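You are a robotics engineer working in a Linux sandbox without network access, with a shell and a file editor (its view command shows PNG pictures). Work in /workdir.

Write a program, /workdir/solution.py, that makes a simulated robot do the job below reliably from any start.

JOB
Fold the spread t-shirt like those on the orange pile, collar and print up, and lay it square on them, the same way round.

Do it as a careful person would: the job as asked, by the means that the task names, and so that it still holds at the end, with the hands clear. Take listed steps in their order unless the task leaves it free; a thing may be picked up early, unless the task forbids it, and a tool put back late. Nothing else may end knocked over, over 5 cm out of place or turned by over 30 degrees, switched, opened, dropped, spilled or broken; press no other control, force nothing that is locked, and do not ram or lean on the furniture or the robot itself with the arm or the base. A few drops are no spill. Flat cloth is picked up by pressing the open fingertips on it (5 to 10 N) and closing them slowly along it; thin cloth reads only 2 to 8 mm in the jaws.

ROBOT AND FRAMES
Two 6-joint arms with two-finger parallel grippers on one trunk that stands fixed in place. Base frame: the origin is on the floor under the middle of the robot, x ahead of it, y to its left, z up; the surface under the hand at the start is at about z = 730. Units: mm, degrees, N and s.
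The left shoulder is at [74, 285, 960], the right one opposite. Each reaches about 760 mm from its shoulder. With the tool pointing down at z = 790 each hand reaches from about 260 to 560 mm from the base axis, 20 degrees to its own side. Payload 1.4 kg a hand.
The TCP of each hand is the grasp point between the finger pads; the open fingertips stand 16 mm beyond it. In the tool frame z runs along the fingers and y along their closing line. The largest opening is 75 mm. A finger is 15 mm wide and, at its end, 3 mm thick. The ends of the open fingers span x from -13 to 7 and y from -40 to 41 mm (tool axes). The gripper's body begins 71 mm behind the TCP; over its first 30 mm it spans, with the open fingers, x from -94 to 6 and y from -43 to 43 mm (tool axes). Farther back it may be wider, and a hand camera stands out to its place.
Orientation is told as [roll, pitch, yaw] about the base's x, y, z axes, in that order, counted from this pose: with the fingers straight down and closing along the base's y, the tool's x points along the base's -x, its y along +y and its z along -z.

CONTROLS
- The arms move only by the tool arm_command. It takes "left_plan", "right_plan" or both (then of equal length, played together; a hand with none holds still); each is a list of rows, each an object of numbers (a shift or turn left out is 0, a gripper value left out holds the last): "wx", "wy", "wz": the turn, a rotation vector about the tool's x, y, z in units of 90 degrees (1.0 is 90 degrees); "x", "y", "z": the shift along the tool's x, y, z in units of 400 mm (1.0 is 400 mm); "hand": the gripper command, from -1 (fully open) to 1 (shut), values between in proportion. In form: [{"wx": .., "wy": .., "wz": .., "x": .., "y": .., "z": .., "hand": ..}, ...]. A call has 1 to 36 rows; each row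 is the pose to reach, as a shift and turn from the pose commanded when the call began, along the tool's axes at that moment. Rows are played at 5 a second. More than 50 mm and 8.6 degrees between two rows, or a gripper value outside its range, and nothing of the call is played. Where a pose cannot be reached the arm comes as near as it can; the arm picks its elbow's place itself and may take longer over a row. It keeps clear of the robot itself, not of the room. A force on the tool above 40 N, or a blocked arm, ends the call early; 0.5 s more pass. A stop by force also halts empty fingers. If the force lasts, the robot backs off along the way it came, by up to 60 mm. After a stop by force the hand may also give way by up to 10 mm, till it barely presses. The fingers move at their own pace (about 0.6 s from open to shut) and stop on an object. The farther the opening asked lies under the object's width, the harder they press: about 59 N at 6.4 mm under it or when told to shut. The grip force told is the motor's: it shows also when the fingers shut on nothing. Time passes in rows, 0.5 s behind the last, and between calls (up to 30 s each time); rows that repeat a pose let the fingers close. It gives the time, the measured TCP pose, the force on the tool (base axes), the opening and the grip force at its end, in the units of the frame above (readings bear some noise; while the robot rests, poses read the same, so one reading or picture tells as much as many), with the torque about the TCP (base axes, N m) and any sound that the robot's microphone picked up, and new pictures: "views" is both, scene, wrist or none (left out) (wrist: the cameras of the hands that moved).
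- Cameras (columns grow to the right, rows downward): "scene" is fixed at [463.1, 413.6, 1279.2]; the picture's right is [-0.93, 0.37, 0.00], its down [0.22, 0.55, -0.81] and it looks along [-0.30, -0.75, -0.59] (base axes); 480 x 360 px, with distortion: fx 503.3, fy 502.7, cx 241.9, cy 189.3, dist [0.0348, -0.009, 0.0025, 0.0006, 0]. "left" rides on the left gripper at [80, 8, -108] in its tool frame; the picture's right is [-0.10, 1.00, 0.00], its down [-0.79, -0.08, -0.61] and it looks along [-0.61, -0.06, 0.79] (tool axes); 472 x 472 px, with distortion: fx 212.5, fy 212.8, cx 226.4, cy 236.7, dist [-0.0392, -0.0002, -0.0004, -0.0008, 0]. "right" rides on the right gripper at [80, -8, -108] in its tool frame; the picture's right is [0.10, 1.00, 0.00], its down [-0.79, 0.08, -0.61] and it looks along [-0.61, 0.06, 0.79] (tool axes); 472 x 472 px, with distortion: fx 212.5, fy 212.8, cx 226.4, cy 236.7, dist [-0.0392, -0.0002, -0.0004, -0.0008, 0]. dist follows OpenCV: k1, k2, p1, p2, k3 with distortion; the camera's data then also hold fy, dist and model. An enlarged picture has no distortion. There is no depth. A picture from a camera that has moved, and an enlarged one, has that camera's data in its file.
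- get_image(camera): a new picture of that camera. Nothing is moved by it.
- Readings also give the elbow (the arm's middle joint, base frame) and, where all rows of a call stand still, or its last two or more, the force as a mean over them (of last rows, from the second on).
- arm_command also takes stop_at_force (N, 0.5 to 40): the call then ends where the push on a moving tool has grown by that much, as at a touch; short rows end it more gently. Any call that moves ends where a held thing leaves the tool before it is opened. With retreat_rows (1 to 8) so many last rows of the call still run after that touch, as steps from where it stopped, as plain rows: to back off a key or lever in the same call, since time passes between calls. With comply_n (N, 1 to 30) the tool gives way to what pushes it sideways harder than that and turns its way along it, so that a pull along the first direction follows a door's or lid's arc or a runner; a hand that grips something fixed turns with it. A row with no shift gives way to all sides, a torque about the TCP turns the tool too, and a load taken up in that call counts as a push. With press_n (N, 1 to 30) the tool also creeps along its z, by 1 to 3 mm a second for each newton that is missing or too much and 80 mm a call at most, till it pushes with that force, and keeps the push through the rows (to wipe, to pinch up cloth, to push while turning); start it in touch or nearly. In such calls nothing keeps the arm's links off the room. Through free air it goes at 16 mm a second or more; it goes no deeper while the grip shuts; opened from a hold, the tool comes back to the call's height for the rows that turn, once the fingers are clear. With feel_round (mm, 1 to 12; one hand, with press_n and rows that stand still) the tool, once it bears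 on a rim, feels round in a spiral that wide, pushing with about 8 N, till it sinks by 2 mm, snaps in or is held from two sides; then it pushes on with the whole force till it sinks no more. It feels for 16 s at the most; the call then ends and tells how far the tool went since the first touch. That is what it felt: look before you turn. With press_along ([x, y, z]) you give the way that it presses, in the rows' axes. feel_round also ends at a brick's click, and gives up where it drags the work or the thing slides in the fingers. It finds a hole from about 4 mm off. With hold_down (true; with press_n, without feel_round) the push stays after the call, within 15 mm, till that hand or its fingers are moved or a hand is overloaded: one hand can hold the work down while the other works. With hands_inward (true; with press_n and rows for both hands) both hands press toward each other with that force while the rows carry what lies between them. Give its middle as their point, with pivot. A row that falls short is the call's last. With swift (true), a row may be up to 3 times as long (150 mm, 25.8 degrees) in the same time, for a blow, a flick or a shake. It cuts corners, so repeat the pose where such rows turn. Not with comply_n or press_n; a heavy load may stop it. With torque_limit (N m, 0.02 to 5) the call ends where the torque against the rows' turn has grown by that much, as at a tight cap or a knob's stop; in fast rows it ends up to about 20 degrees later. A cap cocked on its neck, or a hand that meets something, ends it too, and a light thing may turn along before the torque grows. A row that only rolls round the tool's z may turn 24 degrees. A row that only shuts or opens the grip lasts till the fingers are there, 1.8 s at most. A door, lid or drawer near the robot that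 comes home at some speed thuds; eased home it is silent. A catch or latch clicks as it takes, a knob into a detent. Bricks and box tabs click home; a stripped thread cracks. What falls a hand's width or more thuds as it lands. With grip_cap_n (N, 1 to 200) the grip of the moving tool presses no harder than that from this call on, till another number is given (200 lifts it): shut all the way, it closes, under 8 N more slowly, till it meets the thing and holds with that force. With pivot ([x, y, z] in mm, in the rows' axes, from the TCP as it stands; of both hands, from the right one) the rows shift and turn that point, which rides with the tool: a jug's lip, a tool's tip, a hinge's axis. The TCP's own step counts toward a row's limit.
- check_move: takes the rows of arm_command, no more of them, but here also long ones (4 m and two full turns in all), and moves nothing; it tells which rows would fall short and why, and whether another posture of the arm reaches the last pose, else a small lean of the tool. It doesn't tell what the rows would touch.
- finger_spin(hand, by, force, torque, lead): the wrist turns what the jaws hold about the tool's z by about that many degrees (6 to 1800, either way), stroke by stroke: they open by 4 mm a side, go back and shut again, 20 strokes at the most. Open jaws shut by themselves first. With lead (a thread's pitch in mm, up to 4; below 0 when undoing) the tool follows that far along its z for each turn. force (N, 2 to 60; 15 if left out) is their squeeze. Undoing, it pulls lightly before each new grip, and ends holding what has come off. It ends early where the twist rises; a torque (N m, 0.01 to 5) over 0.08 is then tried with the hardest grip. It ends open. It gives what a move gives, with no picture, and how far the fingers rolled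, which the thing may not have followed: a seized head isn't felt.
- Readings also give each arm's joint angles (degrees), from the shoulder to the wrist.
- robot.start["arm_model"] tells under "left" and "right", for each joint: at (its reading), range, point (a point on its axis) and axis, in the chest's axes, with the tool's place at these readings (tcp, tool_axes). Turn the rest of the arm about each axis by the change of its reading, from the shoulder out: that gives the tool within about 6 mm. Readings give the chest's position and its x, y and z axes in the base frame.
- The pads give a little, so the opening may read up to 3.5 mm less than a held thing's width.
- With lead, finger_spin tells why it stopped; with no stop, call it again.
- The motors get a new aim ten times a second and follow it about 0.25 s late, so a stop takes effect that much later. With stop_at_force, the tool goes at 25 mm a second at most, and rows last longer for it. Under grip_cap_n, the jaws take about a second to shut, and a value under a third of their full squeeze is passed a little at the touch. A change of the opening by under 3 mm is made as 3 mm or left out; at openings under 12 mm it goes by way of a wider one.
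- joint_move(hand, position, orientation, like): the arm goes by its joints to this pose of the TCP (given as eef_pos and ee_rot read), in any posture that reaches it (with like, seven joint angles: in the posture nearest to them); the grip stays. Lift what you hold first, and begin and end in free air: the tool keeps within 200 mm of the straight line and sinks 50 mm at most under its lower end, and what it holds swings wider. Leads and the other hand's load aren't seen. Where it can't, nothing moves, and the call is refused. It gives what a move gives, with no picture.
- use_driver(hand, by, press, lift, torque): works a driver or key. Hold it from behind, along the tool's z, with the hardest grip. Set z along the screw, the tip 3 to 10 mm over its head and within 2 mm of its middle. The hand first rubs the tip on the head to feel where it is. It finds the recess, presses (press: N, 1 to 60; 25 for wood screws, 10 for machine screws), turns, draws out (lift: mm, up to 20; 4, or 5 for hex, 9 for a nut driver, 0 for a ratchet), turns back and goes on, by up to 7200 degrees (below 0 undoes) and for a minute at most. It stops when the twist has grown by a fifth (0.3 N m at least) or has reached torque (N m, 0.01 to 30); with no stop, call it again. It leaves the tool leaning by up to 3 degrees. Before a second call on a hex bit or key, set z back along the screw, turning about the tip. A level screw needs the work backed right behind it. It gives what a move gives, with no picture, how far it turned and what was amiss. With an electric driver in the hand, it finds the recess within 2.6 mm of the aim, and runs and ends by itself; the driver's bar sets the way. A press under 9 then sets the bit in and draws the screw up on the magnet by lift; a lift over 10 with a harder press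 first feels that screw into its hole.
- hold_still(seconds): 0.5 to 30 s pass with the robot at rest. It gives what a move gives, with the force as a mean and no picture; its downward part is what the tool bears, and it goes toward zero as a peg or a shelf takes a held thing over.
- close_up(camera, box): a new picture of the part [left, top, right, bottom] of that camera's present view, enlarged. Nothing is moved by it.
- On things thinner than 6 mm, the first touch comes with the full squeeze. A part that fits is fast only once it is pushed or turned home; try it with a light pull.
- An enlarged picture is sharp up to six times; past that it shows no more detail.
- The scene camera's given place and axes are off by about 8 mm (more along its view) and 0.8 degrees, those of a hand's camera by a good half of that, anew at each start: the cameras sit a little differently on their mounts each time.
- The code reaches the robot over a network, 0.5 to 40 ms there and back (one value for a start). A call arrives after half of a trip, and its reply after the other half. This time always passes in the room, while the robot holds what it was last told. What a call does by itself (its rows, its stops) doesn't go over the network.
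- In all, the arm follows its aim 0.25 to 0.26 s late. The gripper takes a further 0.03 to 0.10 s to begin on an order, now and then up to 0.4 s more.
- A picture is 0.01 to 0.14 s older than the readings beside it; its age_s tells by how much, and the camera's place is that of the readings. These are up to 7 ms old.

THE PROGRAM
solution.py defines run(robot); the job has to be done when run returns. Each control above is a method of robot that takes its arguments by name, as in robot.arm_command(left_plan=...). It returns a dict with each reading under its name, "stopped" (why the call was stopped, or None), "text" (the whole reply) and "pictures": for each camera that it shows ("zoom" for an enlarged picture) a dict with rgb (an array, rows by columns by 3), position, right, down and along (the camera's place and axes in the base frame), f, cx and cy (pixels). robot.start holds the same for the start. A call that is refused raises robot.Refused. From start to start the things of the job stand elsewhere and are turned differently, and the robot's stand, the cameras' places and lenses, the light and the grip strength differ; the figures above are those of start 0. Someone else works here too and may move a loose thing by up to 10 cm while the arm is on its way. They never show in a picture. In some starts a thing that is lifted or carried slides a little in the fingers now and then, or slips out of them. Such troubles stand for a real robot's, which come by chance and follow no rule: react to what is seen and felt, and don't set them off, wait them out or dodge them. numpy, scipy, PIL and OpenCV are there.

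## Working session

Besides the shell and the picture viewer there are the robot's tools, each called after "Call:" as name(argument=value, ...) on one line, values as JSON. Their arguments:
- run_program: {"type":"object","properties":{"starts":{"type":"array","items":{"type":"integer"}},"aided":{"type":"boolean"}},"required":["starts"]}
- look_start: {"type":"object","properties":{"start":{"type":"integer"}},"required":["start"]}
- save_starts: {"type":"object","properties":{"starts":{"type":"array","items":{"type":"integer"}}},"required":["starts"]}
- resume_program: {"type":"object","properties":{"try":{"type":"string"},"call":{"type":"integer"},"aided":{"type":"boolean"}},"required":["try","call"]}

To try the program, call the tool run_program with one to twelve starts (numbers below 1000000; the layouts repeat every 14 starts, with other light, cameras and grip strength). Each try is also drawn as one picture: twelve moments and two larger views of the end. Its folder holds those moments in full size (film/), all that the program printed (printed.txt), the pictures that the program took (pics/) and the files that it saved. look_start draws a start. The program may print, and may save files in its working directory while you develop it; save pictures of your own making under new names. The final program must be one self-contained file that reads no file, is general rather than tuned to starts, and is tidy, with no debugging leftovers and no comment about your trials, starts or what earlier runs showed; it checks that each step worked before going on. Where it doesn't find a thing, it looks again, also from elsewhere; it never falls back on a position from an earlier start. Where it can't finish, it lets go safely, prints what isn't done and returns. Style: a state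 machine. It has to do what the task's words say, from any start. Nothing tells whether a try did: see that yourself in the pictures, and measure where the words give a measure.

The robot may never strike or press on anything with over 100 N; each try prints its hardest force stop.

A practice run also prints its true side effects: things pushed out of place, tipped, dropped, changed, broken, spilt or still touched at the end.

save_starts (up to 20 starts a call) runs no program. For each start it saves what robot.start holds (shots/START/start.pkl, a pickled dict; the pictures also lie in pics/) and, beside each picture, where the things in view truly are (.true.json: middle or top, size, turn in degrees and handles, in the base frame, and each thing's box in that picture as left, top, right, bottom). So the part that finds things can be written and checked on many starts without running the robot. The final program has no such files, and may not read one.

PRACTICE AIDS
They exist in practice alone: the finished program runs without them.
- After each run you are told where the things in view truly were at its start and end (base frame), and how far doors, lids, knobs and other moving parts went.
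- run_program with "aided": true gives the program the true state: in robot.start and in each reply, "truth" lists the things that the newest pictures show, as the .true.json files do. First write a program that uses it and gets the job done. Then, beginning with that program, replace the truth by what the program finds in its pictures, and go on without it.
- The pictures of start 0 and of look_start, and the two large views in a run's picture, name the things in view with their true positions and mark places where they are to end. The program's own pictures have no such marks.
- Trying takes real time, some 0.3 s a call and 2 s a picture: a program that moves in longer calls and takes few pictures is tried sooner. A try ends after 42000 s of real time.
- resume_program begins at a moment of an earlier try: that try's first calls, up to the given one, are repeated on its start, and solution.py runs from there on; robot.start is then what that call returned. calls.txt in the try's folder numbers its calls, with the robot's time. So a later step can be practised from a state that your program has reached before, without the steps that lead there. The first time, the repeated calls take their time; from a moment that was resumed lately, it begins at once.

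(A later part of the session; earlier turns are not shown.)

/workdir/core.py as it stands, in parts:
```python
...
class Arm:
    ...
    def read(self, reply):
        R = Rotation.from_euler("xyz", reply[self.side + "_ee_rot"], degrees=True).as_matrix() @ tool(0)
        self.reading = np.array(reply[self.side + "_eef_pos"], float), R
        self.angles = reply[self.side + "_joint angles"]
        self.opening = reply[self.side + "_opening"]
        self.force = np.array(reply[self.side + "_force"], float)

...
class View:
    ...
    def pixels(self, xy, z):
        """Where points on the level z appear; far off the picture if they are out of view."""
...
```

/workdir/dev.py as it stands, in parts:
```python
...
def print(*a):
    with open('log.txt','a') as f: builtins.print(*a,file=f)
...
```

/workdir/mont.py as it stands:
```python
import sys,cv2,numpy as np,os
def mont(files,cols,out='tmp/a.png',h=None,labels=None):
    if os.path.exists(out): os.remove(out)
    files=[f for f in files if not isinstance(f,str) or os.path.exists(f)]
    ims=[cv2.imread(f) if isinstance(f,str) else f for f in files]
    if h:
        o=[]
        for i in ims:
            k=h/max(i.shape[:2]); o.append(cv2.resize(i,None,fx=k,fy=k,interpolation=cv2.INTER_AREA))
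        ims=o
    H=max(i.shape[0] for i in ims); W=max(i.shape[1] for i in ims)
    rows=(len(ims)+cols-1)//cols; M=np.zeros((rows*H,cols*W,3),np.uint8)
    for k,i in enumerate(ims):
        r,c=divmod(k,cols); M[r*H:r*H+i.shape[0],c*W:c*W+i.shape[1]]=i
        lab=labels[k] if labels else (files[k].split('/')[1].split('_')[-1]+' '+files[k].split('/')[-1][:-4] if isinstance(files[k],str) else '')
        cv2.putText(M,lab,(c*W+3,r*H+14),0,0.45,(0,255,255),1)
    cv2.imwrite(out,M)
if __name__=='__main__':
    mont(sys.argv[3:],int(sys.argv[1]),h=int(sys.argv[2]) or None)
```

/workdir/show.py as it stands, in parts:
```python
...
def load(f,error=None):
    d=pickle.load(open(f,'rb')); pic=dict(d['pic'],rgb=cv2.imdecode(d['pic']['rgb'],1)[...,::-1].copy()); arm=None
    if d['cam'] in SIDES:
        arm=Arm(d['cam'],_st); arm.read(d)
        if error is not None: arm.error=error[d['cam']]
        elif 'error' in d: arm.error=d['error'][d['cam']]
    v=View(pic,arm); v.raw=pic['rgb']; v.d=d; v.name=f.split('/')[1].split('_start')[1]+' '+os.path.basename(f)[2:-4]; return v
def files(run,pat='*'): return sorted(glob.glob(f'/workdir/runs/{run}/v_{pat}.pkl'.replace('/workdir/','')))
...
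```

View /workdir/tmp/top025.png

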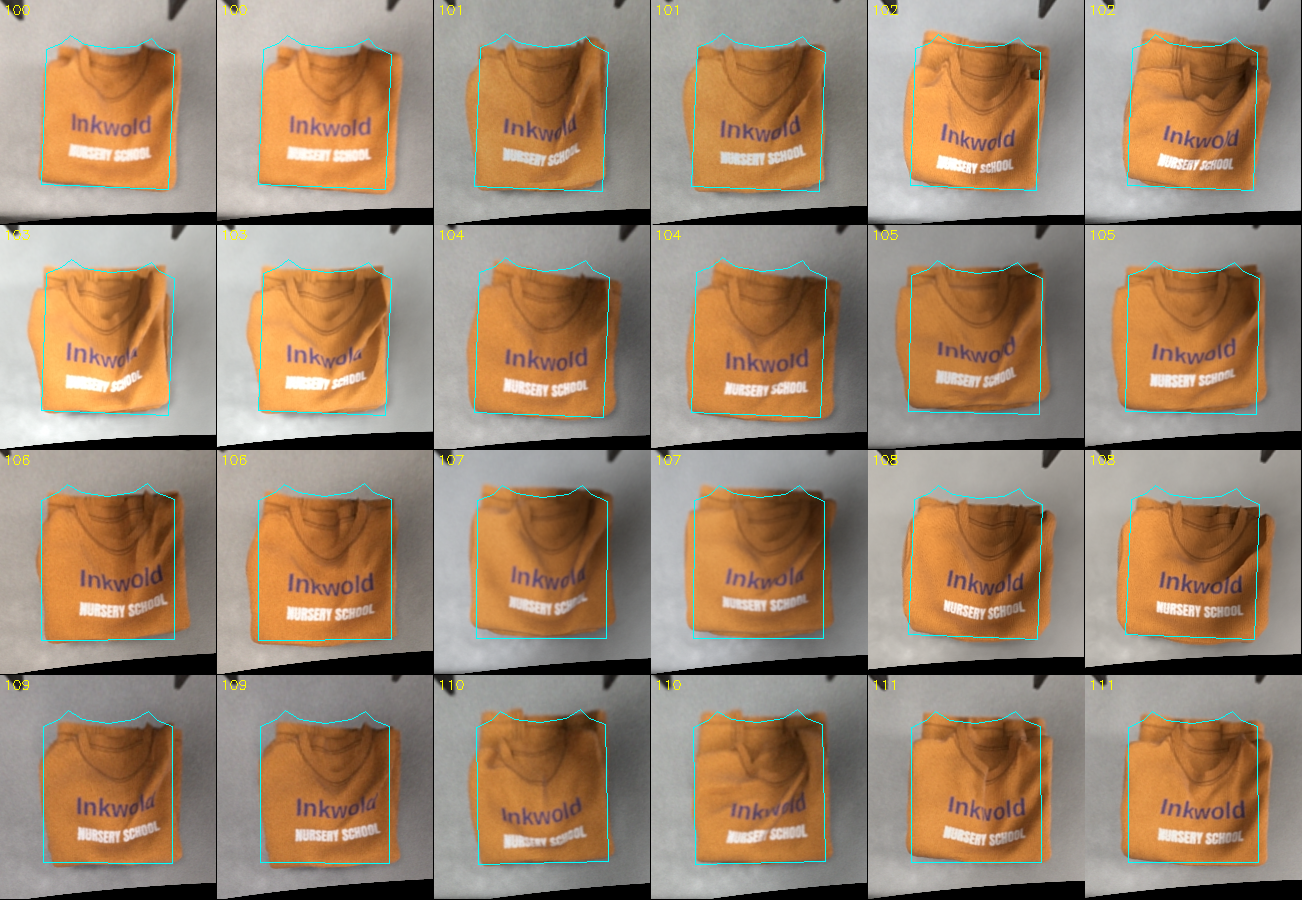

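View /workdir/tmp/obl025.png

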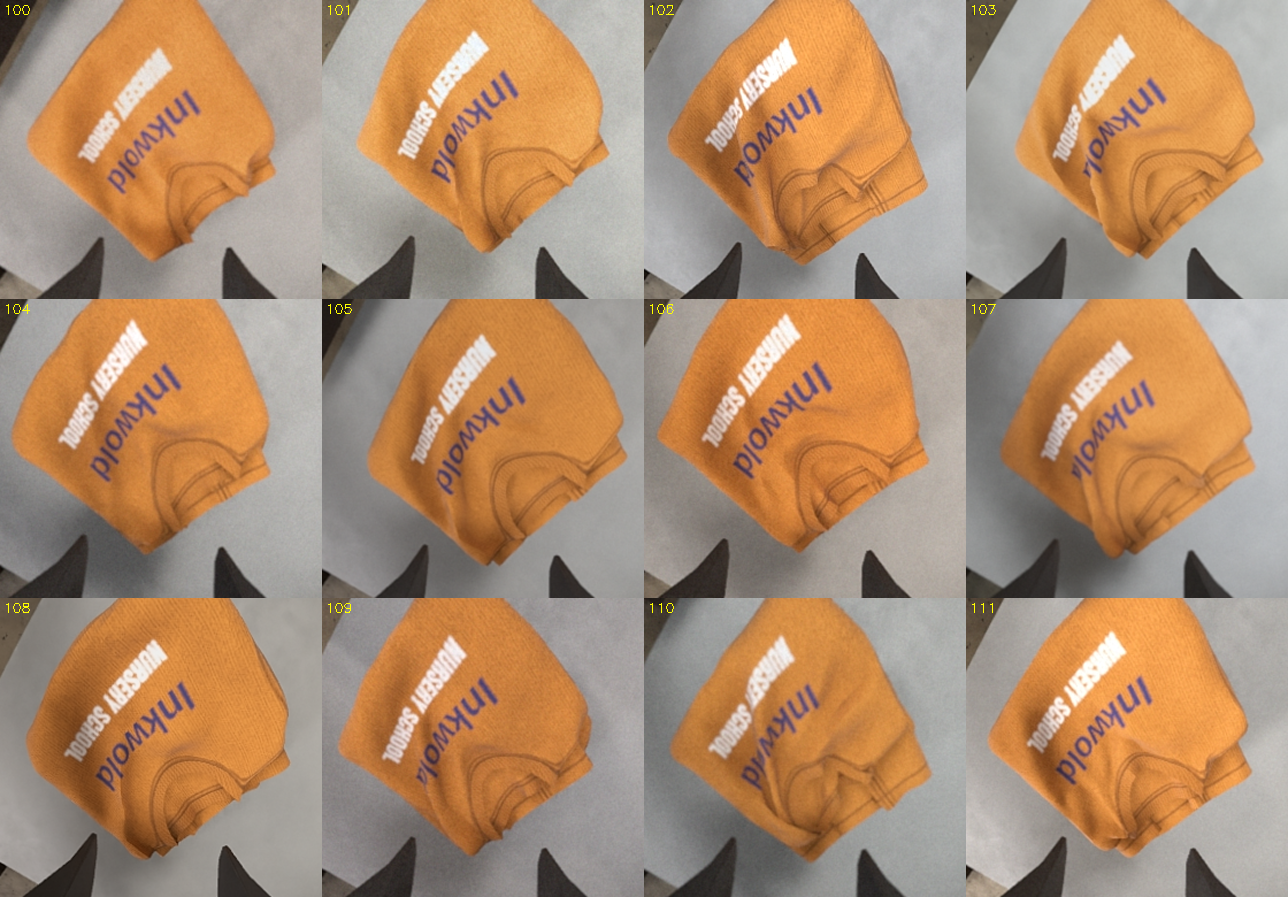

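```bash
cd /workdir && cat t13.py; cat t10.py; python t10.py 024; cat runs/025_start102/printed.txt; tail -45 runs/025_start102/calls.txt | cut -c1-200
```

```text
# pile views before / during / after smoothing
from show import *
run=sys.argv[1]; ims=[];lab=[]; res=float(sys.argv[2])
for s in sys.argv[3:] or range(12):
    fs=files(f'{run}_start{s}','*smooth_right')+files(f'{run}_start{s}','*inspect_right')
    if not fs: continue
    T=[t for t in pickle.load(open(files(f'{run}_start{s}','*carry_right')[0],'rb')).get('truth',[]) if 'size' in t]
    for f in (fs[0],fs[-2]):
        v=load(f); pc=np.array(T[0]['centre'][:2])
        im=top([v],808,pc[0]-140,pc[0]+140,pc[1]-135,pc[1]+135,res)
        c=pc; cv2.rectangle(im,(int((pc[1]+135-c[1]-90)/res),int((pc[0]+140-c[0]-99.5)/res)),(int((pc[1]+135-c[1]+90)/res),int((pc[0]+140-c[0]+99.5)/res)),(255,255,0))
        ims.append(im); lab.append(str(s))
mont(ims,6,labels=lab)
# per start: bundle before the bite and shirt at the end, from the truth kept with the pictures
import sys,re,pickle,glob,numpy as np
run=sys.argv[1]
def tr(f):
    T=pickle.load(open(f,'rb')).get('truth',[]); s=[t for t in T if 'neck' in t]; p=[t for t in T if 'size' in t]
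    return (s[0] if s else None),(max(p,key=lambda t:t['centre'][2]) if p else None)
def desc(t,ax):
    c=np.array(t['corners'])[:,:2]; hem=np.array(t['own_corners'])[:2,:2].mean(0); a=np.array(ax,float); b=np.array([-a[1],a[0]])
    o=np.argsort(c@a); back,front=c[o[:2]],c[o[2:]]; back=back[np.argsort(back@b)]; front=front[np.argsort(front@b)]
    d=back[1]-back[0]; ang=np.degrees(np.arctan2(-d@a,d@b)); r=np.radians(ang); a2=np.cos(r)*a+np.sin(r)*b; b2=np.array([-a2[1],a2[0]]); m=back.mean(0)
    n=np.array(t['neck'][:2])-m
    return 'ang%+3.0f w %3.0f/%3.0f len %3.0f/%3.0f neck %3.0f,%+3.0f hem %3.0f,%+3.0f'%(ang,np.linalg.norm(d),(front[1]-front[0])@b2,*((front-m)@a2),n@a2,n@b2,(hem-m)@a2,(hem-m)@b2),m
for d in sorted(glob.glob(f'runs/{run}_start*'),key=lambda d:int(d.split('start')[1])):
    f=sorted(glob.glob(d+'/v_*carry_right.pkl')); g=sorted(glob.glob(d+'/v_*smooth_right.pkl')+glob.glob(d+'/v_*inspect_right.pkl')); L=open(d+'/log.txt').read()
    if len(f)<3: continue
    b,p0=tr(f[2])[0],tr(f[0])[1]; line='%2s B %s'%(d.split('start')[1],desc(b,(0,1))[0])
    m=re.search(r'> bite (\S+) (\S+)',L)
    if m: line+=' bite %3.0f,%+3.0f'%tuple(map(float,m.groups()))
    if g:
        e,p=tr(g[0]); s,m=desc(e,(1,0)); line+=' | E %s fold %+3.0f,%+3.0f top %d pile%+d'%(s,*(m-np.array(p0['centre'][:2])+(99.5,0)),e['top_z'],p['centre'][0]-p0['centre'][0] if p else 0)
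    print(line)
30 B ang+15 w 175/167 len 171/171 neck 169, -8 hem 170, -6 bite  17, -1 | E ang +6 w 168/165 len 178/185 neck 165,-11 hem 177, -6 fold  +9, -6 top 834 pile+0
87 B ang+14 w 183/196 len 162/174 neck 163, -5 hem 171,+13 bite  19, -1 | E ang +1 w 173/185 len 175/182 neck 155,-11 hem 180, +9 fold +12, +6 top 833 pile+0
88 B ang+10 w 166/175 len 175/165 neck 172, +1 hem 171, +6 bite  20, -1 | E ang +1 w 168/175 len 178/184 neck 163, -7 hem 180, -9 fold +18, +8 top 829 pile-1
89 B ang+13 w 179/175 len 168/169 neck 174, -3 hem 163, -0 bite  18, +1 | E ang +0 w 174/170 len 165/178 neck 159,-15 hem 165, -1 fold +16, +6 top 839 pile+0
90 B ang +3 w 171/173 len 167/183 neck 172, -9 hem 175, -9 bite  19, +4 | E ang -0 w 172/169 len 185/195 neck 161, -2 hem 187, +1 fold  +8, +0 top 829 pile+0
91 B ang +4 w 182/167 len 170/172 neck 162, -1 hem 165,-11 bite  18, +3 | E ang +4 w 174/168 len 179/187 neck 163, +1 hem 177,-14 fold +10, -9 top 827 pile+0
92 B ang +9 w 173/172 len 179/182 neck 161, -6 hem 178, +5 bite  17, +3 | E ang +1 w 173/169 len 186/189 neck 156, -1 hem 183, +7 fold  +8, +2 top 835 pile+0
93 B ang +8 w 173/173 len 172/172 neck 161, +5 hem 171, +1 bite  18, +0 | E ang +2 w 173/170 len 175/183 neck 162, +8 hem 177, -1 fold  +4, -6 top 834 pile+0
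94 B ang+15 w 172/170 len 160/169 neck 105,-14 hem 163, -1 bite  17, -0 | E ang +9 w 172/171 len 161/176 neck 162,-12 hem 165, -5 fold +16, -2 top 835 pile+0
95 B ang -2 w 179/164 len 169/168 neck 170, -6 hem 162, -3 bite  17, +2 | E ang +3 w 172/168 len 184/186 neck 159,-13 hem 177, -3 fold +14, +2 top 834 pile+0
96 B ang +1 w 172/174 len 181/180 neck 172, -3 hem 179, -2 bite  18, +4 | E ang +0 w 166/175 len 192/187 neck 161, +0 hem 188, -0 fold  +6, +1 top 835 pile+0
97 B ang+17 w 170/159 len 166/168 neck 102, -5 hem 158, -6 bite  17, +2 | E ang +4 w 167/161 len 175/176 neck 161, -4 hem 169, -6 fold  +8, +4 top 835 pile+0
Done: the shirt lies on the pile, its size off by 11 mm and its edges by up to 15 mm
117 169.1 s arm_command
118 171.2 s arm_command
119 174.8 s arm_command
120 174.8 s get_image
121 177.1 s arm_command
122 177.2 s get_image
123 179.5 s arm_command
124 180.4 s arm_command
125 181.2 s arm_command
126 182.1 s arm_command
127 182.8 s arm_command
128 183.6 s arm_command
129 184.3 s arm_command
130 186.1 s arm_command
131 187.0 s arm_command
132 188.2 s arm_command
133 189.3 s arm_command
134 190.1 s arm_command
135 191.1 s arm_command
136 191.8 s arm_command
137 192.6 s arm_command
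138 193.3 s arm_command
139 195.1 s arm_command
140 196.2 s arm_command
141 197.3 s arm_command
142 198.3 s arm_command
143 199.0 s arm_command
144 200.0 s arm_command
145 200.7 s arm_command
146 202.5 s arm_command
147 203.4 s arm_command
148 204.8 s arm_command
149 205.7 s arm_command
150 206.4 s arm_command
151 207.4 s arm_command
152 208.1 s arm_command
153 208.9 s arm_command
154 209.6 s arm_command
155 211.3 s arm_command
156 212.3 s arm_command
157 213.8 s arm_command
158 213.9 s get_image
159 216.2 s arm_command
160 216.2 s get_image
161 218.5 s arm_command
```

```bash
cd /workdir && sed -n '/== carry/,$p' runs/024_start88/log.txt | cut -c1-190; cat p2_arm.py
```

```text
== carry after call 113
  #114 t131.4 r2611 r tip[313,-470,996] err[-2,1,0] told[0,-5,-1] F[-2,2,-4] op 74.9/0 
  #116 t133.9 r2618 r tip[325,-512,923] err[-1,-2,-3] told[5,-4,-2] F[-1,2,-2] op 74.9/0 
  > pile [ 399.5 -482.5 -179.6  191.2  163.   786.2] 1.0
  #118 t137.5 r2626 r tip[468,-9,889] err[-2,0,-2] told[0,0,-5] F[-6,-4,-2] op 74.9/0 
  #120 t139.7 r2632 r tip[466,-25,887] err[0,-1,-5] told[1,1,9] F[6,4,1] op 74.9/0 
  > located [445.1 122.8 -76.4 189.5 181.5 745.5] 1.0 0.87
  #122 t142.4 r2638 r tip[484,-51,833] err[-3,-3,-7] told[1,2,-5] F[0,1,2] op 74.9/0 
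  > tracked right [ 1.2 -2.1  0.2] 0.99
  #124 t143.2 r2641 r tip[484,-50,798] err[-3,-2,-2] told[6,5,-3] F[-7,-2,0] op 74.9/0 
  #125 t143.9 r2643 r tip[491,-46,787] err[5,1,7] told[-1,2,-13] F[-1,0,2] op 74.9/0 
  #126 t144.6 r2645 r tip[487,-48,765] err[0,0,-2] told[-2,2,-7] F[-3,0,0] op 74.9/0 
  #127 t145.8 r2647 r tip[488,-48,757] err[1,0,2] told[-7,-2,-20] F[3,0,5] op 74.9/0 
  #128 t146.5 r2649 r tip[487,-48,757] err[1,0,2] told[-4,0,-14] F[-4,-3,4] op 74.9/0 
  #129 t147.3 r2651 r tip[485,-49,767] err[-2,0,-6] told[2,3,12] F[-2,0,0] op 74.9/0 
  #130 t148.2 r2654 r tip[489,-47,765] err[2,1,4] told[0,2,-4] F[-1,0,1] op 74.9/0 
  #132 t149.3 r2670 r tip[482,-20,759] err[3,-3,-2] told[-2,8,5] F[7,0,0] op 74.9/0 
  #133 t151.1 r2761 r tip[484,-42,745] err[5,-25,-17] told[-1,-5,-7] F[-7,0,1] op 5.3/10 
      T mid [470  13 743] top 771 neck [457 105 737] hem [419 100 489 118] slv [431  23 464   1]
  #134 t151.8 r2790 r tip[484,-42,744] err[5,-25,-17] told[0,-4,-7] F[-6,-1,2] op 5.3/11 
  > bite 20.38 -1.44
  #136 t158.4 r3032 r tip[417,-493,866] err[-2,3,-4] told[-4,-3,8] F[4,-2,-1] op 5.3/9 
      T mid [ 438 -479  801] top 889 neck [ 482 -488  737] hem [ 487 -450  490 -520] slv [ 449 -440  426 -472]
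  #139 t160.6 r3147 r tip[281,-477,843] err[-4,7,-1] told[4,-7,3] F[2,-2,0] op 5.3/9 
      T mid [ 344 -463  811] top 865 neck [ 425 -481  784] hem [ 433 -441  437 -514] slv [ 361 -426  333 -453]
  #142 t162.4 r3230 r tip[228,-482,807] err[2,2,-1] told[-3,2,-5] F[1,0,2] op 5.3/8 
      T mid [ 306 -461  803] top 830 neck [ 392 -468  797] hem [ 409 -436  411 -504] slv [ 314 -426  299 -453]
  #144 t163.4 r3271 r tip[233,-482,811] err[6,1,3] told[-6,3,-9] F[2,1,3] op 40.3/0 
      T mid [ 307 -461  802] top 829 neck [ 393 -468  796] hem [ 410 -435  411 -504] slv [ 318 -425  299 -453]
  #145 t165.5 r3299 r tip[193,-487,929] err[1,-2,0] told[-1,0,5] F[2,0,-1] op 40.3/0 
== smooth after call 145
  #146 t169.0 r3306 r tip[313,-473,994] err[-1,1,-2] told[1,-2,0] F[-3,2,-3] op 74.9/0 
  #148 t170.3 r3309 r tip[245,-485,852] err[-9,6,1] told[6,-9,-4] F[0,1,1] op 15.6/0 
  #149 t171.2 r3315 r tip[249,-490,818] err[-5,1,-3] told[0,-2,-5] F[0,1,1] op 15.6/0 
  #150 t172.0 r3347 r tip[252,-491,806] err[-2,0,-2] told[-2,1,-6] F[0,0,2] op 15.6/0 
  #151 t172.9 r3416 r tip[253,-491,801] err[-2,0,5] told[-7,8,-16] F[0,0,11] op 15.6/0 
      T mid [ 306 -461  802] top 830 neck [ 393 -468  797] hem [ 410 -436  411 -504] slv [ 315 -426  299 -453]
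  #152 t173.6 r3451 r tip[253,-491,801] err[-2,0,5] told[-4,4,-13] F[-1,1,10] op 15.6/0 
  #153 t174.9 r3521 r tip[253,-492,802] err[-2,0,6] told[-2,2,-11] F[1,1,8] op 14.4/0 
  #154 t176.6 r3640 r tip[252,-519,806] err[-3,2,6] told[-1,0,-11] F[-2,3,7] op 74.5/0 
  #155 t177.6 r3697 r tip[264,-528,857] err[8,-6,1] told[-6,5,5] F[0,0,-1] op 74.9/0 
  #156 t178.7 r3709 r tip[254,-477,850] err[-1,-1,-1] told[0,2,-1] F[-2,3,0] op 14.8/0 
  #157 t179.6 r3716 r tip[253,-473,819] err[-1,3,-2] told[-1,0,-7] F[1,1,1] op 14.8/0 
  #158 t180.4 r3761 r tip[255,-474,805] err[1,1,-3] told[-4,2,-6] F[0,0,2] op 14.8/0 
  #159 t181.3 r3839 r tip[256,-475,801] err[1,0,5] told[-8,5,-16] F[1,0,12] op 14.8/0 
  #160 t182.0 r3879 r tip[256,-475,801] err[1,0,5] told[-5,4,-12] F[1,0,10] op 14.8/0 
  #161 t182.7 r3922 r tip[256,-475,801] err[1,0,5] told[-4,3,-11] F[2,-1,9] op 14.8/0 
  #162 t183.5 r4010 r tip[256,-475,801] err[1,0,5] told[-3,2,-9] F[1,0,9] op 14.8/0 
  #163 t185.2 r4161 r tip[255,-448,806] err[1,-2,6] told[-2,4,-9] F[2,-2,7] op 74.5/0 
      T mid [ 304 -461  801] top 822 neck [ 391 -469  797] hem [ 408 -435  409 -505] slv [ 313 -426  297 -452]
  #164 t186.2 r4203 r tip[258,-450,853] err[3,-4,-2] told[0,4,8] F[0,-1,0] op 74.5/0 
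  #165 t187.3 r4211 r tip[297,-497,848] err[-3,2,-3] told[8,-5,0] F[-2,2,-1] op 14.8/0 
  #166 t188.3 r4215 r tip[296,-500,819] err[-3,-1,-2] told[0,2,-7] F[-1,0,2] op 14.8/0 
  #167 t189.0 r4233 r tip[296,-500,807] err[-3,-1,-1] told[-1,3,-8] F[0,0,1] op 14.8/0 
  #168 t190.0 r4273 r tip[296,-500,801] err[-3,-1,5] told[-6,8,-18] F[0,0,10] op 14.8/0 
  #169 t190.7 r4306 r tip[297,-500,802] err[-3,-1,6] told[-3,5,-14] F[0,0,8] op 14.8/0 
  #170 t192.4 r4391 r tip[298,-526,806] err[-4,3,6] told[-2,2,-14] F[-2,2,8] op 74.9/0 
      T mid [ 304 -458  801] top 824 neck [ 391 -467  797] hem [ 408 -433  409 -503] slv [ 315 -424  297 -449]
  #171 t193.4 r4427 r tip[308,-532,854] err[5,-3,-2] told[-3,2,9] F[0,1,0] op 74.9/0 
  #172 t194.5 r4433 r tip[298,-471,850] err[-2,-3,-1] told[2,5,1] F[-2,2,0] op 15.2/0 
  #173 t195.4 r4442 r tip[295,-465,819] err[-4,3,-2] told[2,2,-8] F[0,0,0] op 15.2/0 
  #174 t196.3 r4471 r tip[298,-466,807] err[-1,1,-1] told[-1,4,-9] F[1,0,3] op 15.2/0 
  #175 t197.2 r4510 r tip[298,-466,802] err[-1,1,6] told[-5,6,-19] F[1,0,9] op 15.2/0 
  #176 t198.9 r4589 r tip[300,-441,804] err[-1,-4,4] told[-5,10,-17] F[4,-2,13] op 74.9/0 
  #177 t199.9 r4628 r tip[307,-442,854] err[5,-4,-1] told[0,7,8] F[0,-1,0] op 74.9/0 
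  #178 t201.2 r4638 r tip[341,-498,850] err[-4,5,-1] told[10,-9,-2] F[-3,1,0] op 14.8/0 
  #179 t202.1 r4642 r tip[340,-502,818] err[-4,1,-3] told[1,0,-7] F[0,1,1] op 14.8/0 
  #180 t202.9 r4657 r tip[342,-503,806] err[-2,0,-1] told[-1,2,-8] F[0,-1,2] op 14.8/0 
  #181 t204.0 r4710 r tip[343,-504,801] err[-2,-1,5] told[-8,8,-20] F[0,1,9] op 14.8/0 
  #182 t204.8 r4764 r tip[343,-504,801] err[-2,-1,5] told[-5,7,-17] F[-2,0,10] op 14.8/0 
  #183 t205.5 r4838 r tip[343,-504,801] err[-2,-1,5] told[-3,4,-13] F[-2,2,9] op 14.8/0 
  #184 t206.2 r4864 r tip[343,-504,802] err[-2,-1,6] told[0,2,-10] F[-2,0,7] op 14.8/0 
  #185 t208.0 r4901 r tip[347,-526,806] err[-3,6,5] told[1,-4,-10] F[-3,3,6] op 74.9/0 
      T mid [ 304 -457  801] top 823 neck [ 390 -463  797] hem [ 408 -433  409 -504] slv [ 317 -422  297 -449]
  #186 t208.9 r4917 r tip[353,-534,856] err[3,-1,1] told[-1,0,8] F[0,2,0] op 74.9/0 
  #187 t210.2 r4919 r tip[345,-469,855] err[0,-5,4] told[-4,11,-6] F[1,-1,1] op 15.2/0 
  #188 t211.2 r4924 r tip[340,-460,821] err[-4,3,0] told[3,2,-10] F[0,0,1] op 15.2/0 
  #189 t212.0 r4939 r tip[343,-462,807] err[-1,1,-1] told[0,4,-9] F[1,0,1] op 15.2/0 
  #190 t212.9 r4957 r tip[344,-462,799] err[0,0,3] told[-7,7,-18] F[0,-2,8] op 15.2/0 
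  #191 t213.7 r4973 r tip[344,-463,799] err[0,0,3] told[-5,6,-15] F[1,-2,8] op 15.2/0 
  #192 t215.4 r5013 r tip[349,-434,803] err[0,-1,3] told[-5,6,-15] F[3,-2,10] op 74.9/0 
  #193 t216.3 r5031 r tip[355,-435,855] err[6,-2,-1] told[-2,4,8] F[-1,0,-1] op 74.9/0 
== inspect after call 193
  #194 t217.8 r5035 r tip[315,-473,996] err[2,1,0] told[-5,-4,8] F[0,1,-2] op 74.9/0 
  #196 t220.2 r5042 r tip[328,-512,926] err[2,-2,-1] told[2,-3,-5] F[-2,2,-1] op 74.9/0 
  #198 t222.4 r5047 l tip[314,431,979] err[0,1,4] told[0,-4,0] F[0,0,0] op 35.7/0 | r tip[314,-430,974] err[0,0,0] told[-5,6,1] F[3,-1,2] op 74.9/0 
  > laid [ 9.9 14.8 -1.1 10.6 23.5 16.2] 1.0

# ---------------------------------------------------------------- arms

JOINTS = [0, 1, 3, 4, 5, 6]
FINGERTIP = np.array([-3.0, 0.0, 16.0])
CAMERA = np.array([85.0, 0.0, -112.0])
SIGHT = unit(np.array([-0.2, 0.0, 1.0]))  # the middle of what a hand camera sees past the fingers
SHELF = np.array([(-500, -440, 0), (150, 440, 850)], float)  # the robot's own stand
FOOT_RADIUS, FOOT_TOP = 45.0, 960.0
FRICTION_LAG = np.array([0.3, 1.1, 0.8, 0.9, 0.75, 0.9])  # degrees by which each joint trails its command
COMPLIANCE = np.array([0.65, 0.65, 0.65, 1.7, 3.0, 3.0])  # degrees by which each joint yields to 1 N m
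HAND_BALLS = np.array([(0, 0, 0, 12), (-12, 0, -40, 25), (-45, 0, -85, 50), (-45, 45, -70, 38), (-45, -45, -70, 38),
                       (-44, 0, -125, 35), (10, 0, -124, 10), (45, 0, -118, 10), (*CAMERA, 24)], float)


class Arm:
    """One arm: closed-form kinematics, its calibration, and the pose it was last told."""

    def __init__(self, side, start):
        self.side = side
        model = start["arm_model"][side]
        chest, axes = np.array(start["chest position"]), np.array(start["chest axes"]).T
        points = np.array(model["point"])[JOINTS] @ axes.T + chest
        lines = np.array(model["axis"])[JOINTS] @ axes.T
        tcp, R = axes @ model["tcp"] + chest, axes @ np.array(model["tool_axes"]).T
        wrist = points[5] + lines[5] * ((points[4] - points[5]) @ lines[5])
        self.base = points[0]
        self.shoulder = np.linalg.norm((points[1] - points[0])[:2]), points[1][2]
        self.links = [np.linalg.norm(b - a) for a, b in zip(points[1:4], (points[2], points[3], wrist))]
        self.wrist = R.T @ (wrist - tcp)
        angles, _, own = self.posture(tcp, R)
        sign = np.sign((own * lines).sum(1))
        ends = sign[:, None] * (np.array(model["range"])[JOINTS] - np.array(model["at"])[JOINTS, None])
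        self.limits = np.sort(ends, axis=1) + angles[:, None]
        self.error = np.zeros(12)  # six joint offsets, then the camera mount's turn and shift
        self.lag = np.zeros(6)
        self.read(start)
        self.told = self.goal = self.reading

    def posture(self, p, R):
        """Joint angles, points and axes for a tool pose; out of reach, the arm is straight."""
        upper, fore, neck = self.links
        wrist, z = p + R @ self.wrist, R[:, 2]
        out = unit(at(wrist - self.base, 0))
        across = cross(UP, out)
        drop = unit(z - across * (z @ across))
        shoulder = at(self.base + out * self.shoulder[0], self.shoulder[1])
        end = wrist - neck * drop
        span = np.linalg.norm(end - shoulder)
        bend = np.arccos(np.clip((span ** 2 - upper ** 2 - fore ** 2) / (2 * upper * fore), -1, 1))
        first = (np.arctan2((end - shoulder) @ out, (end - shoulder)[2])
                 - np.arctan2(fore * np.sin(bend), upper + fore * np.cos(bend)))
        elbow = shoulder + upper * (np.sin(first) * out + np.cos(first) * UP)
        swing = cross(across, drop)
        angles = wrap(np.degrees([np.arctan2(out[1], out[0]), first, bend,
                                  np.arctan2(drop @ out, drop[2]) - first - bend,
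                                  np.arctan2(cross(drop, z) @ swing, drop @ z),
                                  np.arctan2(cross(swing, R[:, 0]) @ z, swing @ R[:, 0])]))
        return (angles, np.array([self.base, shoulder, elbow, end, wrist, wrist]),
                np.array([UP, across, across, across, swing, z]))

    def clears(self, p, R):
        """True if the pose keeps the hand off the robot's stand and off the foot of its own arm."""
        centres = p + HAND_BALLS[:, :3] @ R.T
        stand = np.linalg.norm(centres - np.clip(centres, *SHELF), axis=1)
        foot = np.linalg.norm(centres - np.clip(centres, at(self.base, 0), at(self.base, FOOT_TOP)), axis=1) - FOOT_RADIUS
        return bool(np.all(np.minimum(stand, foot) > HAND_BALLS[:, 3] + 10))

    def reaches(self, p, R):
        """True if the pose is clear and leaves room at every joint."""
        angles = self.posture(p, R)[0]
        return bool(self.clears(p, R) and angles[2] > 30 and np.all(angles > self.limits[:, 0] + 7)
                    and np.all(angles < self.limits[:, 1] - 7))

    def leanings(self, p, R):
        axis = cross(unit(at(p - self.base, 0)), UP)
        return (turn(axis * lean) @ R for lean in sorted(range(-40, 70, 2), key=abs))

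    def touching(self, tip, yaw, most=46, roll=0.0):
        """The most upright pose with the fingertips at tip and room above it, or None."""
        for tilt in sorted(range(-30, most + 1, 2), key=abs):
            R = tool(yaw, 0, roll) @ turn([0, -tilt, 0])
            p = tip - R @ FINGERTIP + UP * 10 * abs(R[2, 0])
            if all(self.reaches(p + UP * lift, R) for lift in (-25, 0, 60)):
                return p, R
        return None

    def holding(self, tip, R):
        """The pose with the fingertips at tip, leaned from R in the arm's plane no more than it takes."""
        for leaned in self.leanings(tip, R):
            if self.reaches(tip - leaned @ FINGERTIP, leaned):
                return tip - leaned @ FINGERTIP, leaned
        raise Trouble(f"the {self.side} hand cannot reach {np.round(tip)}")

    def viewing(self, point, yaw, distance):
        """A pose from which the hand's camera has the point in plain view."""
        for R in self.leanings(point, tool(yaw)):
            p = point - R @ (SIGHT * distance + CAMERA)
            if self.reaches(p, R):
                return p, R
        raise Trouble(f"the {self.side} camera cannot be brought over {np.round(point)}")

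    def balls(self, p, R):
        """Centres and radii of balls that cover the arm."""
        _, (_, shoulder, elbow, end, wrist, _), axes = self.posture(p, R)
        chain = np.vstack([np.linspace(shoulder, elbow, 5), np.linspace(elbow, end, 7), wrist, wrist + 40 * axes[4]])
        return (np.vstack([chain, p + HAND_BALLS[:, :3] @ R.T]),
                np.r_[[42] * 5, [35] * 6, 45, 40, 40, HAND_BALLS[:, 3]])

    def twists(self, p, R, point):
        """6 x 6: the turn (degrees) of the tool and the shift of a point on it, per degree of each joint."""
        _, points, axes = self.posture(p, R)
        return np.vstack([axes.T, np.radians(np.cross(axes, point - points)).T])

    def nudged(self, p, R, joints):
        step = self.twists(p, R, p) @ joints
        return p + step[3:], turn(step[:3]) @ R

    def read(self, reply):
        R = Rotation.from_euler("xyz", reply[self.side + "_ee_rot"], degrees=True).as_matrix() @ tool(0)
        self.reading = np.array(reply[self.side + "_eef_pos"], float), R
        self.angles = reply[self.side + "_joint angles"]
        self.opening = reply[self.side + "_opening"]
        self.force = np.array(reply[self.side + "_force"], float)

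    @property
    def pose(self):
        """Where the tool truly is."""
        return self.nudged(*self.reading, self.error[:6])

    @property
    def tip(self):
        p, R = self.pose
        return p + R @ FINGERTIP

    @property
    def holds(self):
        """True if the fingers are shut with cloth between them."""
        return 0.3 < self.opening < 10

    def aims(self, poses):
        """What to command for these true poses, allowing for the joints' offsets and friction."""
        before, result = self.posture(*self.pose)[0], []
        for p, R in poses:
            angles = self.posture(p, R)[0]
            self.lag = np.clip(self.lag + wrap(angles - before), -FRICTION_LAG, FRICTION_LAG)
            result.append(self.nudged(p, R, self.lag - self.error[:6]))
            before = angles
        return result

    def bearing_down(self, pose, force):
        """The command that, instead of this one, pushes the fingertips straight down with this much more force."""
        lever = np.degrees(self.twists(*self.reading, self.reading[0] + self.reading[1] @ FINGERTIP)[5]) / 1000
        return self.nudged(*pose, -COMPLIANCE * lever * force)

    def row(self, p, R):
        shift = self.told[1].T @ (p - self.told[0]) / 400
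        spin = turn_of(self.told[1].T @ R) / 90
        return {key: float(value) for key, value in zip(("x", "y", "z", "wx", "wy", "wz"), (*shift, *spin))}


def gap(arms, poses):
    """The least distance between the two arms in these poses."""
    (a, ra), (b, rb) = (arms[side].balls(*poses[side]) for side in SIDES)
    return (np.linalg.norm(a[:, None] - b, axis=2) - ra[:, None] - rb).min()
```

```bash
cd /workdir && python t31.py 025 bundle && cat show.py stage.py
```

```text
import pickle,glob,sys,os,cv2,numpy as np
from core import *
from mont import mont
np.set_printoptions(precision=1,suppress=True,linewidth=200)
_st=pickle.load(open('/workdir/shots/0/start.pkl','rb'))
def load(f,error=None):
    d=pickle.load(open(f,'rb')); pic=dict(d['pic'],rgb=cv2.imdecode(d['pic']['rgb'],1)[...,::-1].copy()); arm=None
    if d['cam'] in SIDES:
        arm=Arm(d['cam'],_st); arm.read(d)
        if error is not None: arm.error=error[d['cam']]
        elif 'error' in d: arm.error=d['error'][d['cam']]
    v=View(pic,arm); v.raw=pic['rgb']; v.d=d; v.name=f.split('/')[1].split('_start')[1]+' '+os.path.basename(f)[2:-4]; return v
def files(run,pat='*'): return sorted(glob.glob(f'/workdir/runs/{run}/v_{pat}.pkl'.replace('/workdir/','')))
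def draw(v,shapes=(),edges=True):
    im=v.raw[...,::-1].copy()
    if edges and len(v.edge):
        for p in v.pixels(v.ground(v.edge,733),733): cv2.circle(im,(int(round(p[0])),int(round(p[1]))),1,(0,255,0),-1)
    for poly,z in shapes:
        pts=np.vstack([np.linspace(a,b,12) for a,b in zip(poly,np.roll(poly,-1,0))]); px=v.pixels(pts,z)
        for a,b in zip(px[:-1],px[1:]):
            if a[0]!=-9 and b[0]!=-9: cv2.line(im,tuple(np.round(a).astype(int).tolist()),tuple(np.round(b).astype(int).tolist()),(255,255,0),1)
    return im
def top(views,z,x0,x1,y0,y1,res=1.0):
    """orthophoto, +x up, +y left; each point from the view that sees it most steeply"""
    xy=np.stack(np.meshgrid(np.arange(x1,x0,-res),np.arange(y1,y0,-res),indexing='ij'),-1).astype(float)
    out=np.zeros(xy.shape[:2]+(3,),np.uint8); best=np.full(xy.shape[:2],1e9)
    for v in views:
        px=v.pixels(xy,z); im=cv2.remap(v.raw,px[...,0],px[...,1],cv2.INTER_LINEAR); seen=cv2.remap(1-v.hidden,px[...,0],px[...,1],cv2.INTER_NEAREST)>0
        d=np.linalg.norm(xy-v.camera()[0][:2],axis=2); m=seen&(d<best); out[m]=im[m][:,::-1]; best[m]=d[m]
    return out
if __name__=='__main__':
    vs=[load(f) for a in sys.argv[3:] for f in files(*a.split(':'))]
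    mont([v.raw[...,::-1] for v in vs],int(sys.argv[1]),h=int(sys.argv[2]) or None,labels=[v.name for v in vs])
# stage.py RUN STATE [res] [starts]: overhead picture from the overview taken in STATE
from show import *
import re
run,state=sys.argv[1:3]; res=float(sys.argv[3]) if len(sys.argv)>3 else 1.3
ims=[];lab=[]
for d in sorted(glob.glob(f'runs/{run}_start*'),key=lambda d:int(d.split('start')[1])):
    if len(sys.argv)>4 and d.split('start')[1] not in sys.argv[4:]: continue
    fs=files(d[5:],'*_'+state+'_*')
    if not fs: continue
    if state=='inspect':
        v=load([f for f in fs if 'right' in f][0]); T=[t for t in v.d.get('truth',[]) if 'size' in t]
        pc=np.array(T[0]['centre'][:2]) if T else v.ground(np.array([[0,-.45,1]]),800)[0]
        im=top([v],805,pc[0]-160,pc[0]+150,pc[1]-150,pc[1]+150,res)
        c=pc+[-8,-4]; cv2.rectangle(im,(int((pc[1]+150-c[1]-84)/res),int((pc[0]+150-c[0]-94)/res)),(int((pc[1]+150-c[1]+84)/res),int((pc[0]+150-c[0]+94)/res)),(255,255,0))
    elif state=='carry':
        im=top([load(fs[2])],742,350,620,-100,190,res)
    else:
        k=[i for i in range(len(fs)-2) if 'left' in fs[i] and 'right' in fs[i+1] and 'scene' in fs[i+2]]
        k=k[-1] if state=='shift' else k[0]
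        vs=[load(f) for f in fs[k:k+2]]
        box={'shift':(180,740,-230,400),'side':(220,640,-200,320),'halve':(340,600,-180,290),'carry':(340,620,-110,190),'drape':(330,640,-200,320)}[state]
        im=top(vs,738,*box,res)
    ims.append(im); lab.append(d.split('start')[1])
mont(ims,max(1,min(len(ims),1300//ims[0].shape[1])),labels=lab)
```

View /workdir/tmp/a.png

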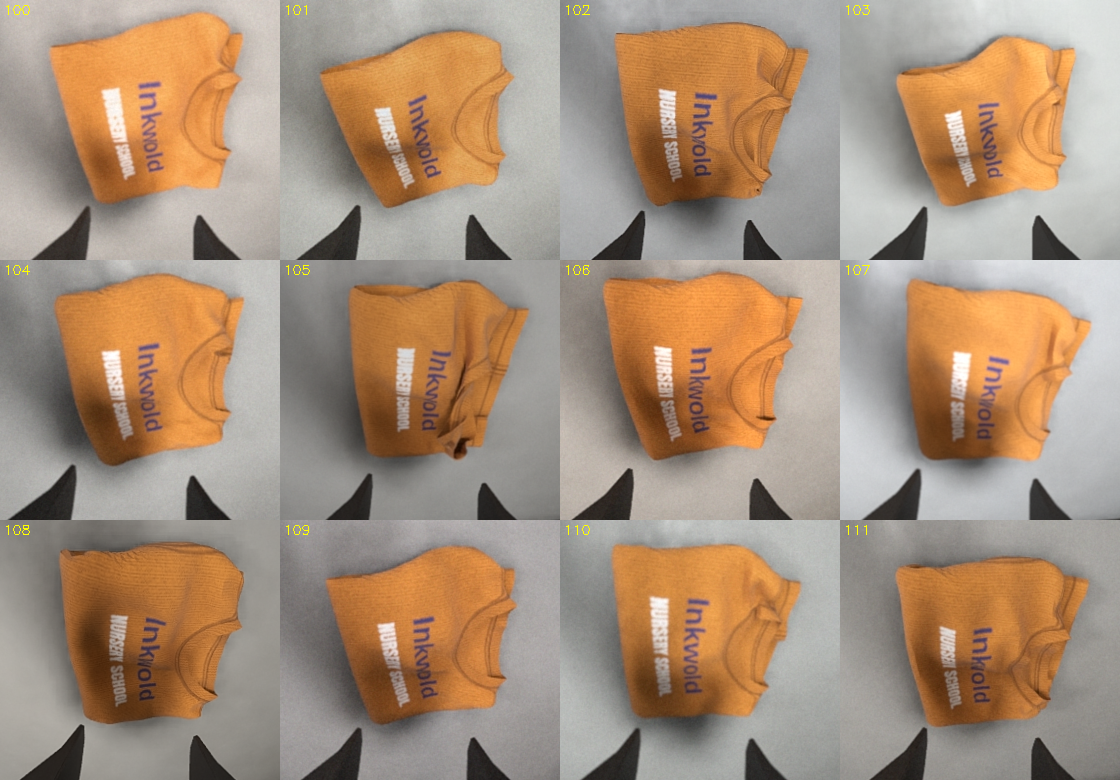

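```bash
cd /workdir && cat > t32.py <<'E'
# top height of the shirt: bundle, laid, after each stroke, end
import sys,re,pickle,glob,numpy as np
run=sys.argv[1]
def sh(f):
    s=[t for t in pickle.load(open(f,'rb')).get('truth',[]) if 'neck' in t]; return s[0] if s else None
for d in sorted(glob.glob(f'runs/{run}_start*'),key=lambda d:int(d.split('start')[1])):
    c=sorted(glob.glob(d+'/v_*carry_right.pkl')); s=sorted(glob.glob(d+'/v_*smooth_right.pkl')); e=sorted(glob.glob(d+'/v_*inspect_right.pkl'))
    L=open(d+'/log.txt').read(); seq=re.findall(r'top (\d+)',L[L.find('== smooth'):])
    print(d.split('start')[1],'bundle',sh(c[2])['top_z']-730,'laid',sh(s[0])['top_z']-790,[int(x)-790 for x in seq],'end',sh(e[0])['top_z']-790)
print(sh(e[0]))
print([t for t in pickle.load(open(e[0],'rb'))['truth'] if 'neck' not in t])
E
python t32.py 024
```

```text
30 bundle 40.0 laid 44.0 [45, 41, 33] end 34.0
87 bundle 41.0 laid 43.0 [43, 43, 53, 46, 43] end 43.0
88 bundle 43.0 laid 39.0 [40, 32, 34, 33] end 33.0
89 bundle 47.0 laid 49.0 [42, 46, 43, 39] end 39.0
90 bundle 40.0 laid 39.0 [36, 34, 34, 34, 34] end 34.0
91 bundle 37.0 laid 37.0 [35, 34] end 34.0
92 bundle 48.0 laid 45.0 [39, 42] end 42.0
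93 bundle 43.0 laid 44.0 [43, 41, 41, 39, 35, 37, 34] end 34.0
94 bundle 53.0 laid 45.0 [44, 42, 37, 37, 37, 37, 37, 37] end 37.0
95 bundle 49.0 laid 44.0 [44, 37, 34] end 33.0
96 bundle 42.0 laid 45.0 [44, 36, 39, 39, 39] end 39.0
97 bundle 54.0 laid 45.0 [42, 37] end 37.0
{'name': 'orange t-shirt', 'centre': [298.0, -463.0, 803.0], 'corners': [[225.0, -552.0, 812.0], [401.0, -544.0, 804.0], [391.0, -383.0, 805.0], [213.0, -385.0, 801.0]], 'top_z': 827.0, 'own_corners': [[387.0, -436.0, 800.0], [392.0, -489.0, 797.0], [339.0, -431.0, 803.0], [279.0, -457.0, 796.0]], 'lies_open': 0.28, 'neck': [379.0, -459.0, 797.0]}
[{'name': 'folded orange t-shirt', 'centre': [312.0, -468.0, 740.0], 'size': [180.0, 199.0, 20.0], 'yaw': -91.0, 'tilt': 0, 'foot_top_z': [727.0, 752.0]}]
```

```bash
cd /workdir && ls runs/024_start88 | grep carry; cat > t33.py <<'E'
# carry pictures: t33.py RUN starts
from show import *
run=sys.argv[1]; ims=[];lab=[]
for s in sys.argv[2:]:
    R=files(f'{run}_start{s}','*carry_right'); S=files(f'{run}_start{s}','*carry_scene')
    for f in (R[-3],R[-2],R[-1]): ims.append(cv2.resize(load(f).raw[100:440,60:400,::-1],(260,260),interpolation=cv2.INTER_AREA)); lab.append(s)
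    for f in S[-2:]:
        v=load(f); T=[t for t in v.d['truth'] if 'neck' in t][0]; c=v.pixels(np.array([T['centre'][:2]]),T['centre'][2])[0]
        ims.append(cv2.resize(cv2.getRectSubPix(v.raw[...,::-1].copy(),(130,130),(float(c[0]),float(c[1]))),(260,260),interpolation=cv2.INTER_CUBIC)); lab.append(s)
mont(ims,5,labels=lab)
E
python t33.py 024 88 92 93 96
```

```text
state_07_carry.pkl
v_053_carry_right.pkl
v_054_carry_right.pkl
v_055_carry_right.pkl
v_056_carry_right.pkl
v_057_carry_right.pkl
v_058_carry_right.pkl
v_059_carry_right.pkl
v_060_carry_right.pkl
v_061_carry_scene.pkl
v_062_carry_right.pkl
v_063_carry_scene.pkl
v_064_carry_right.pkl
```

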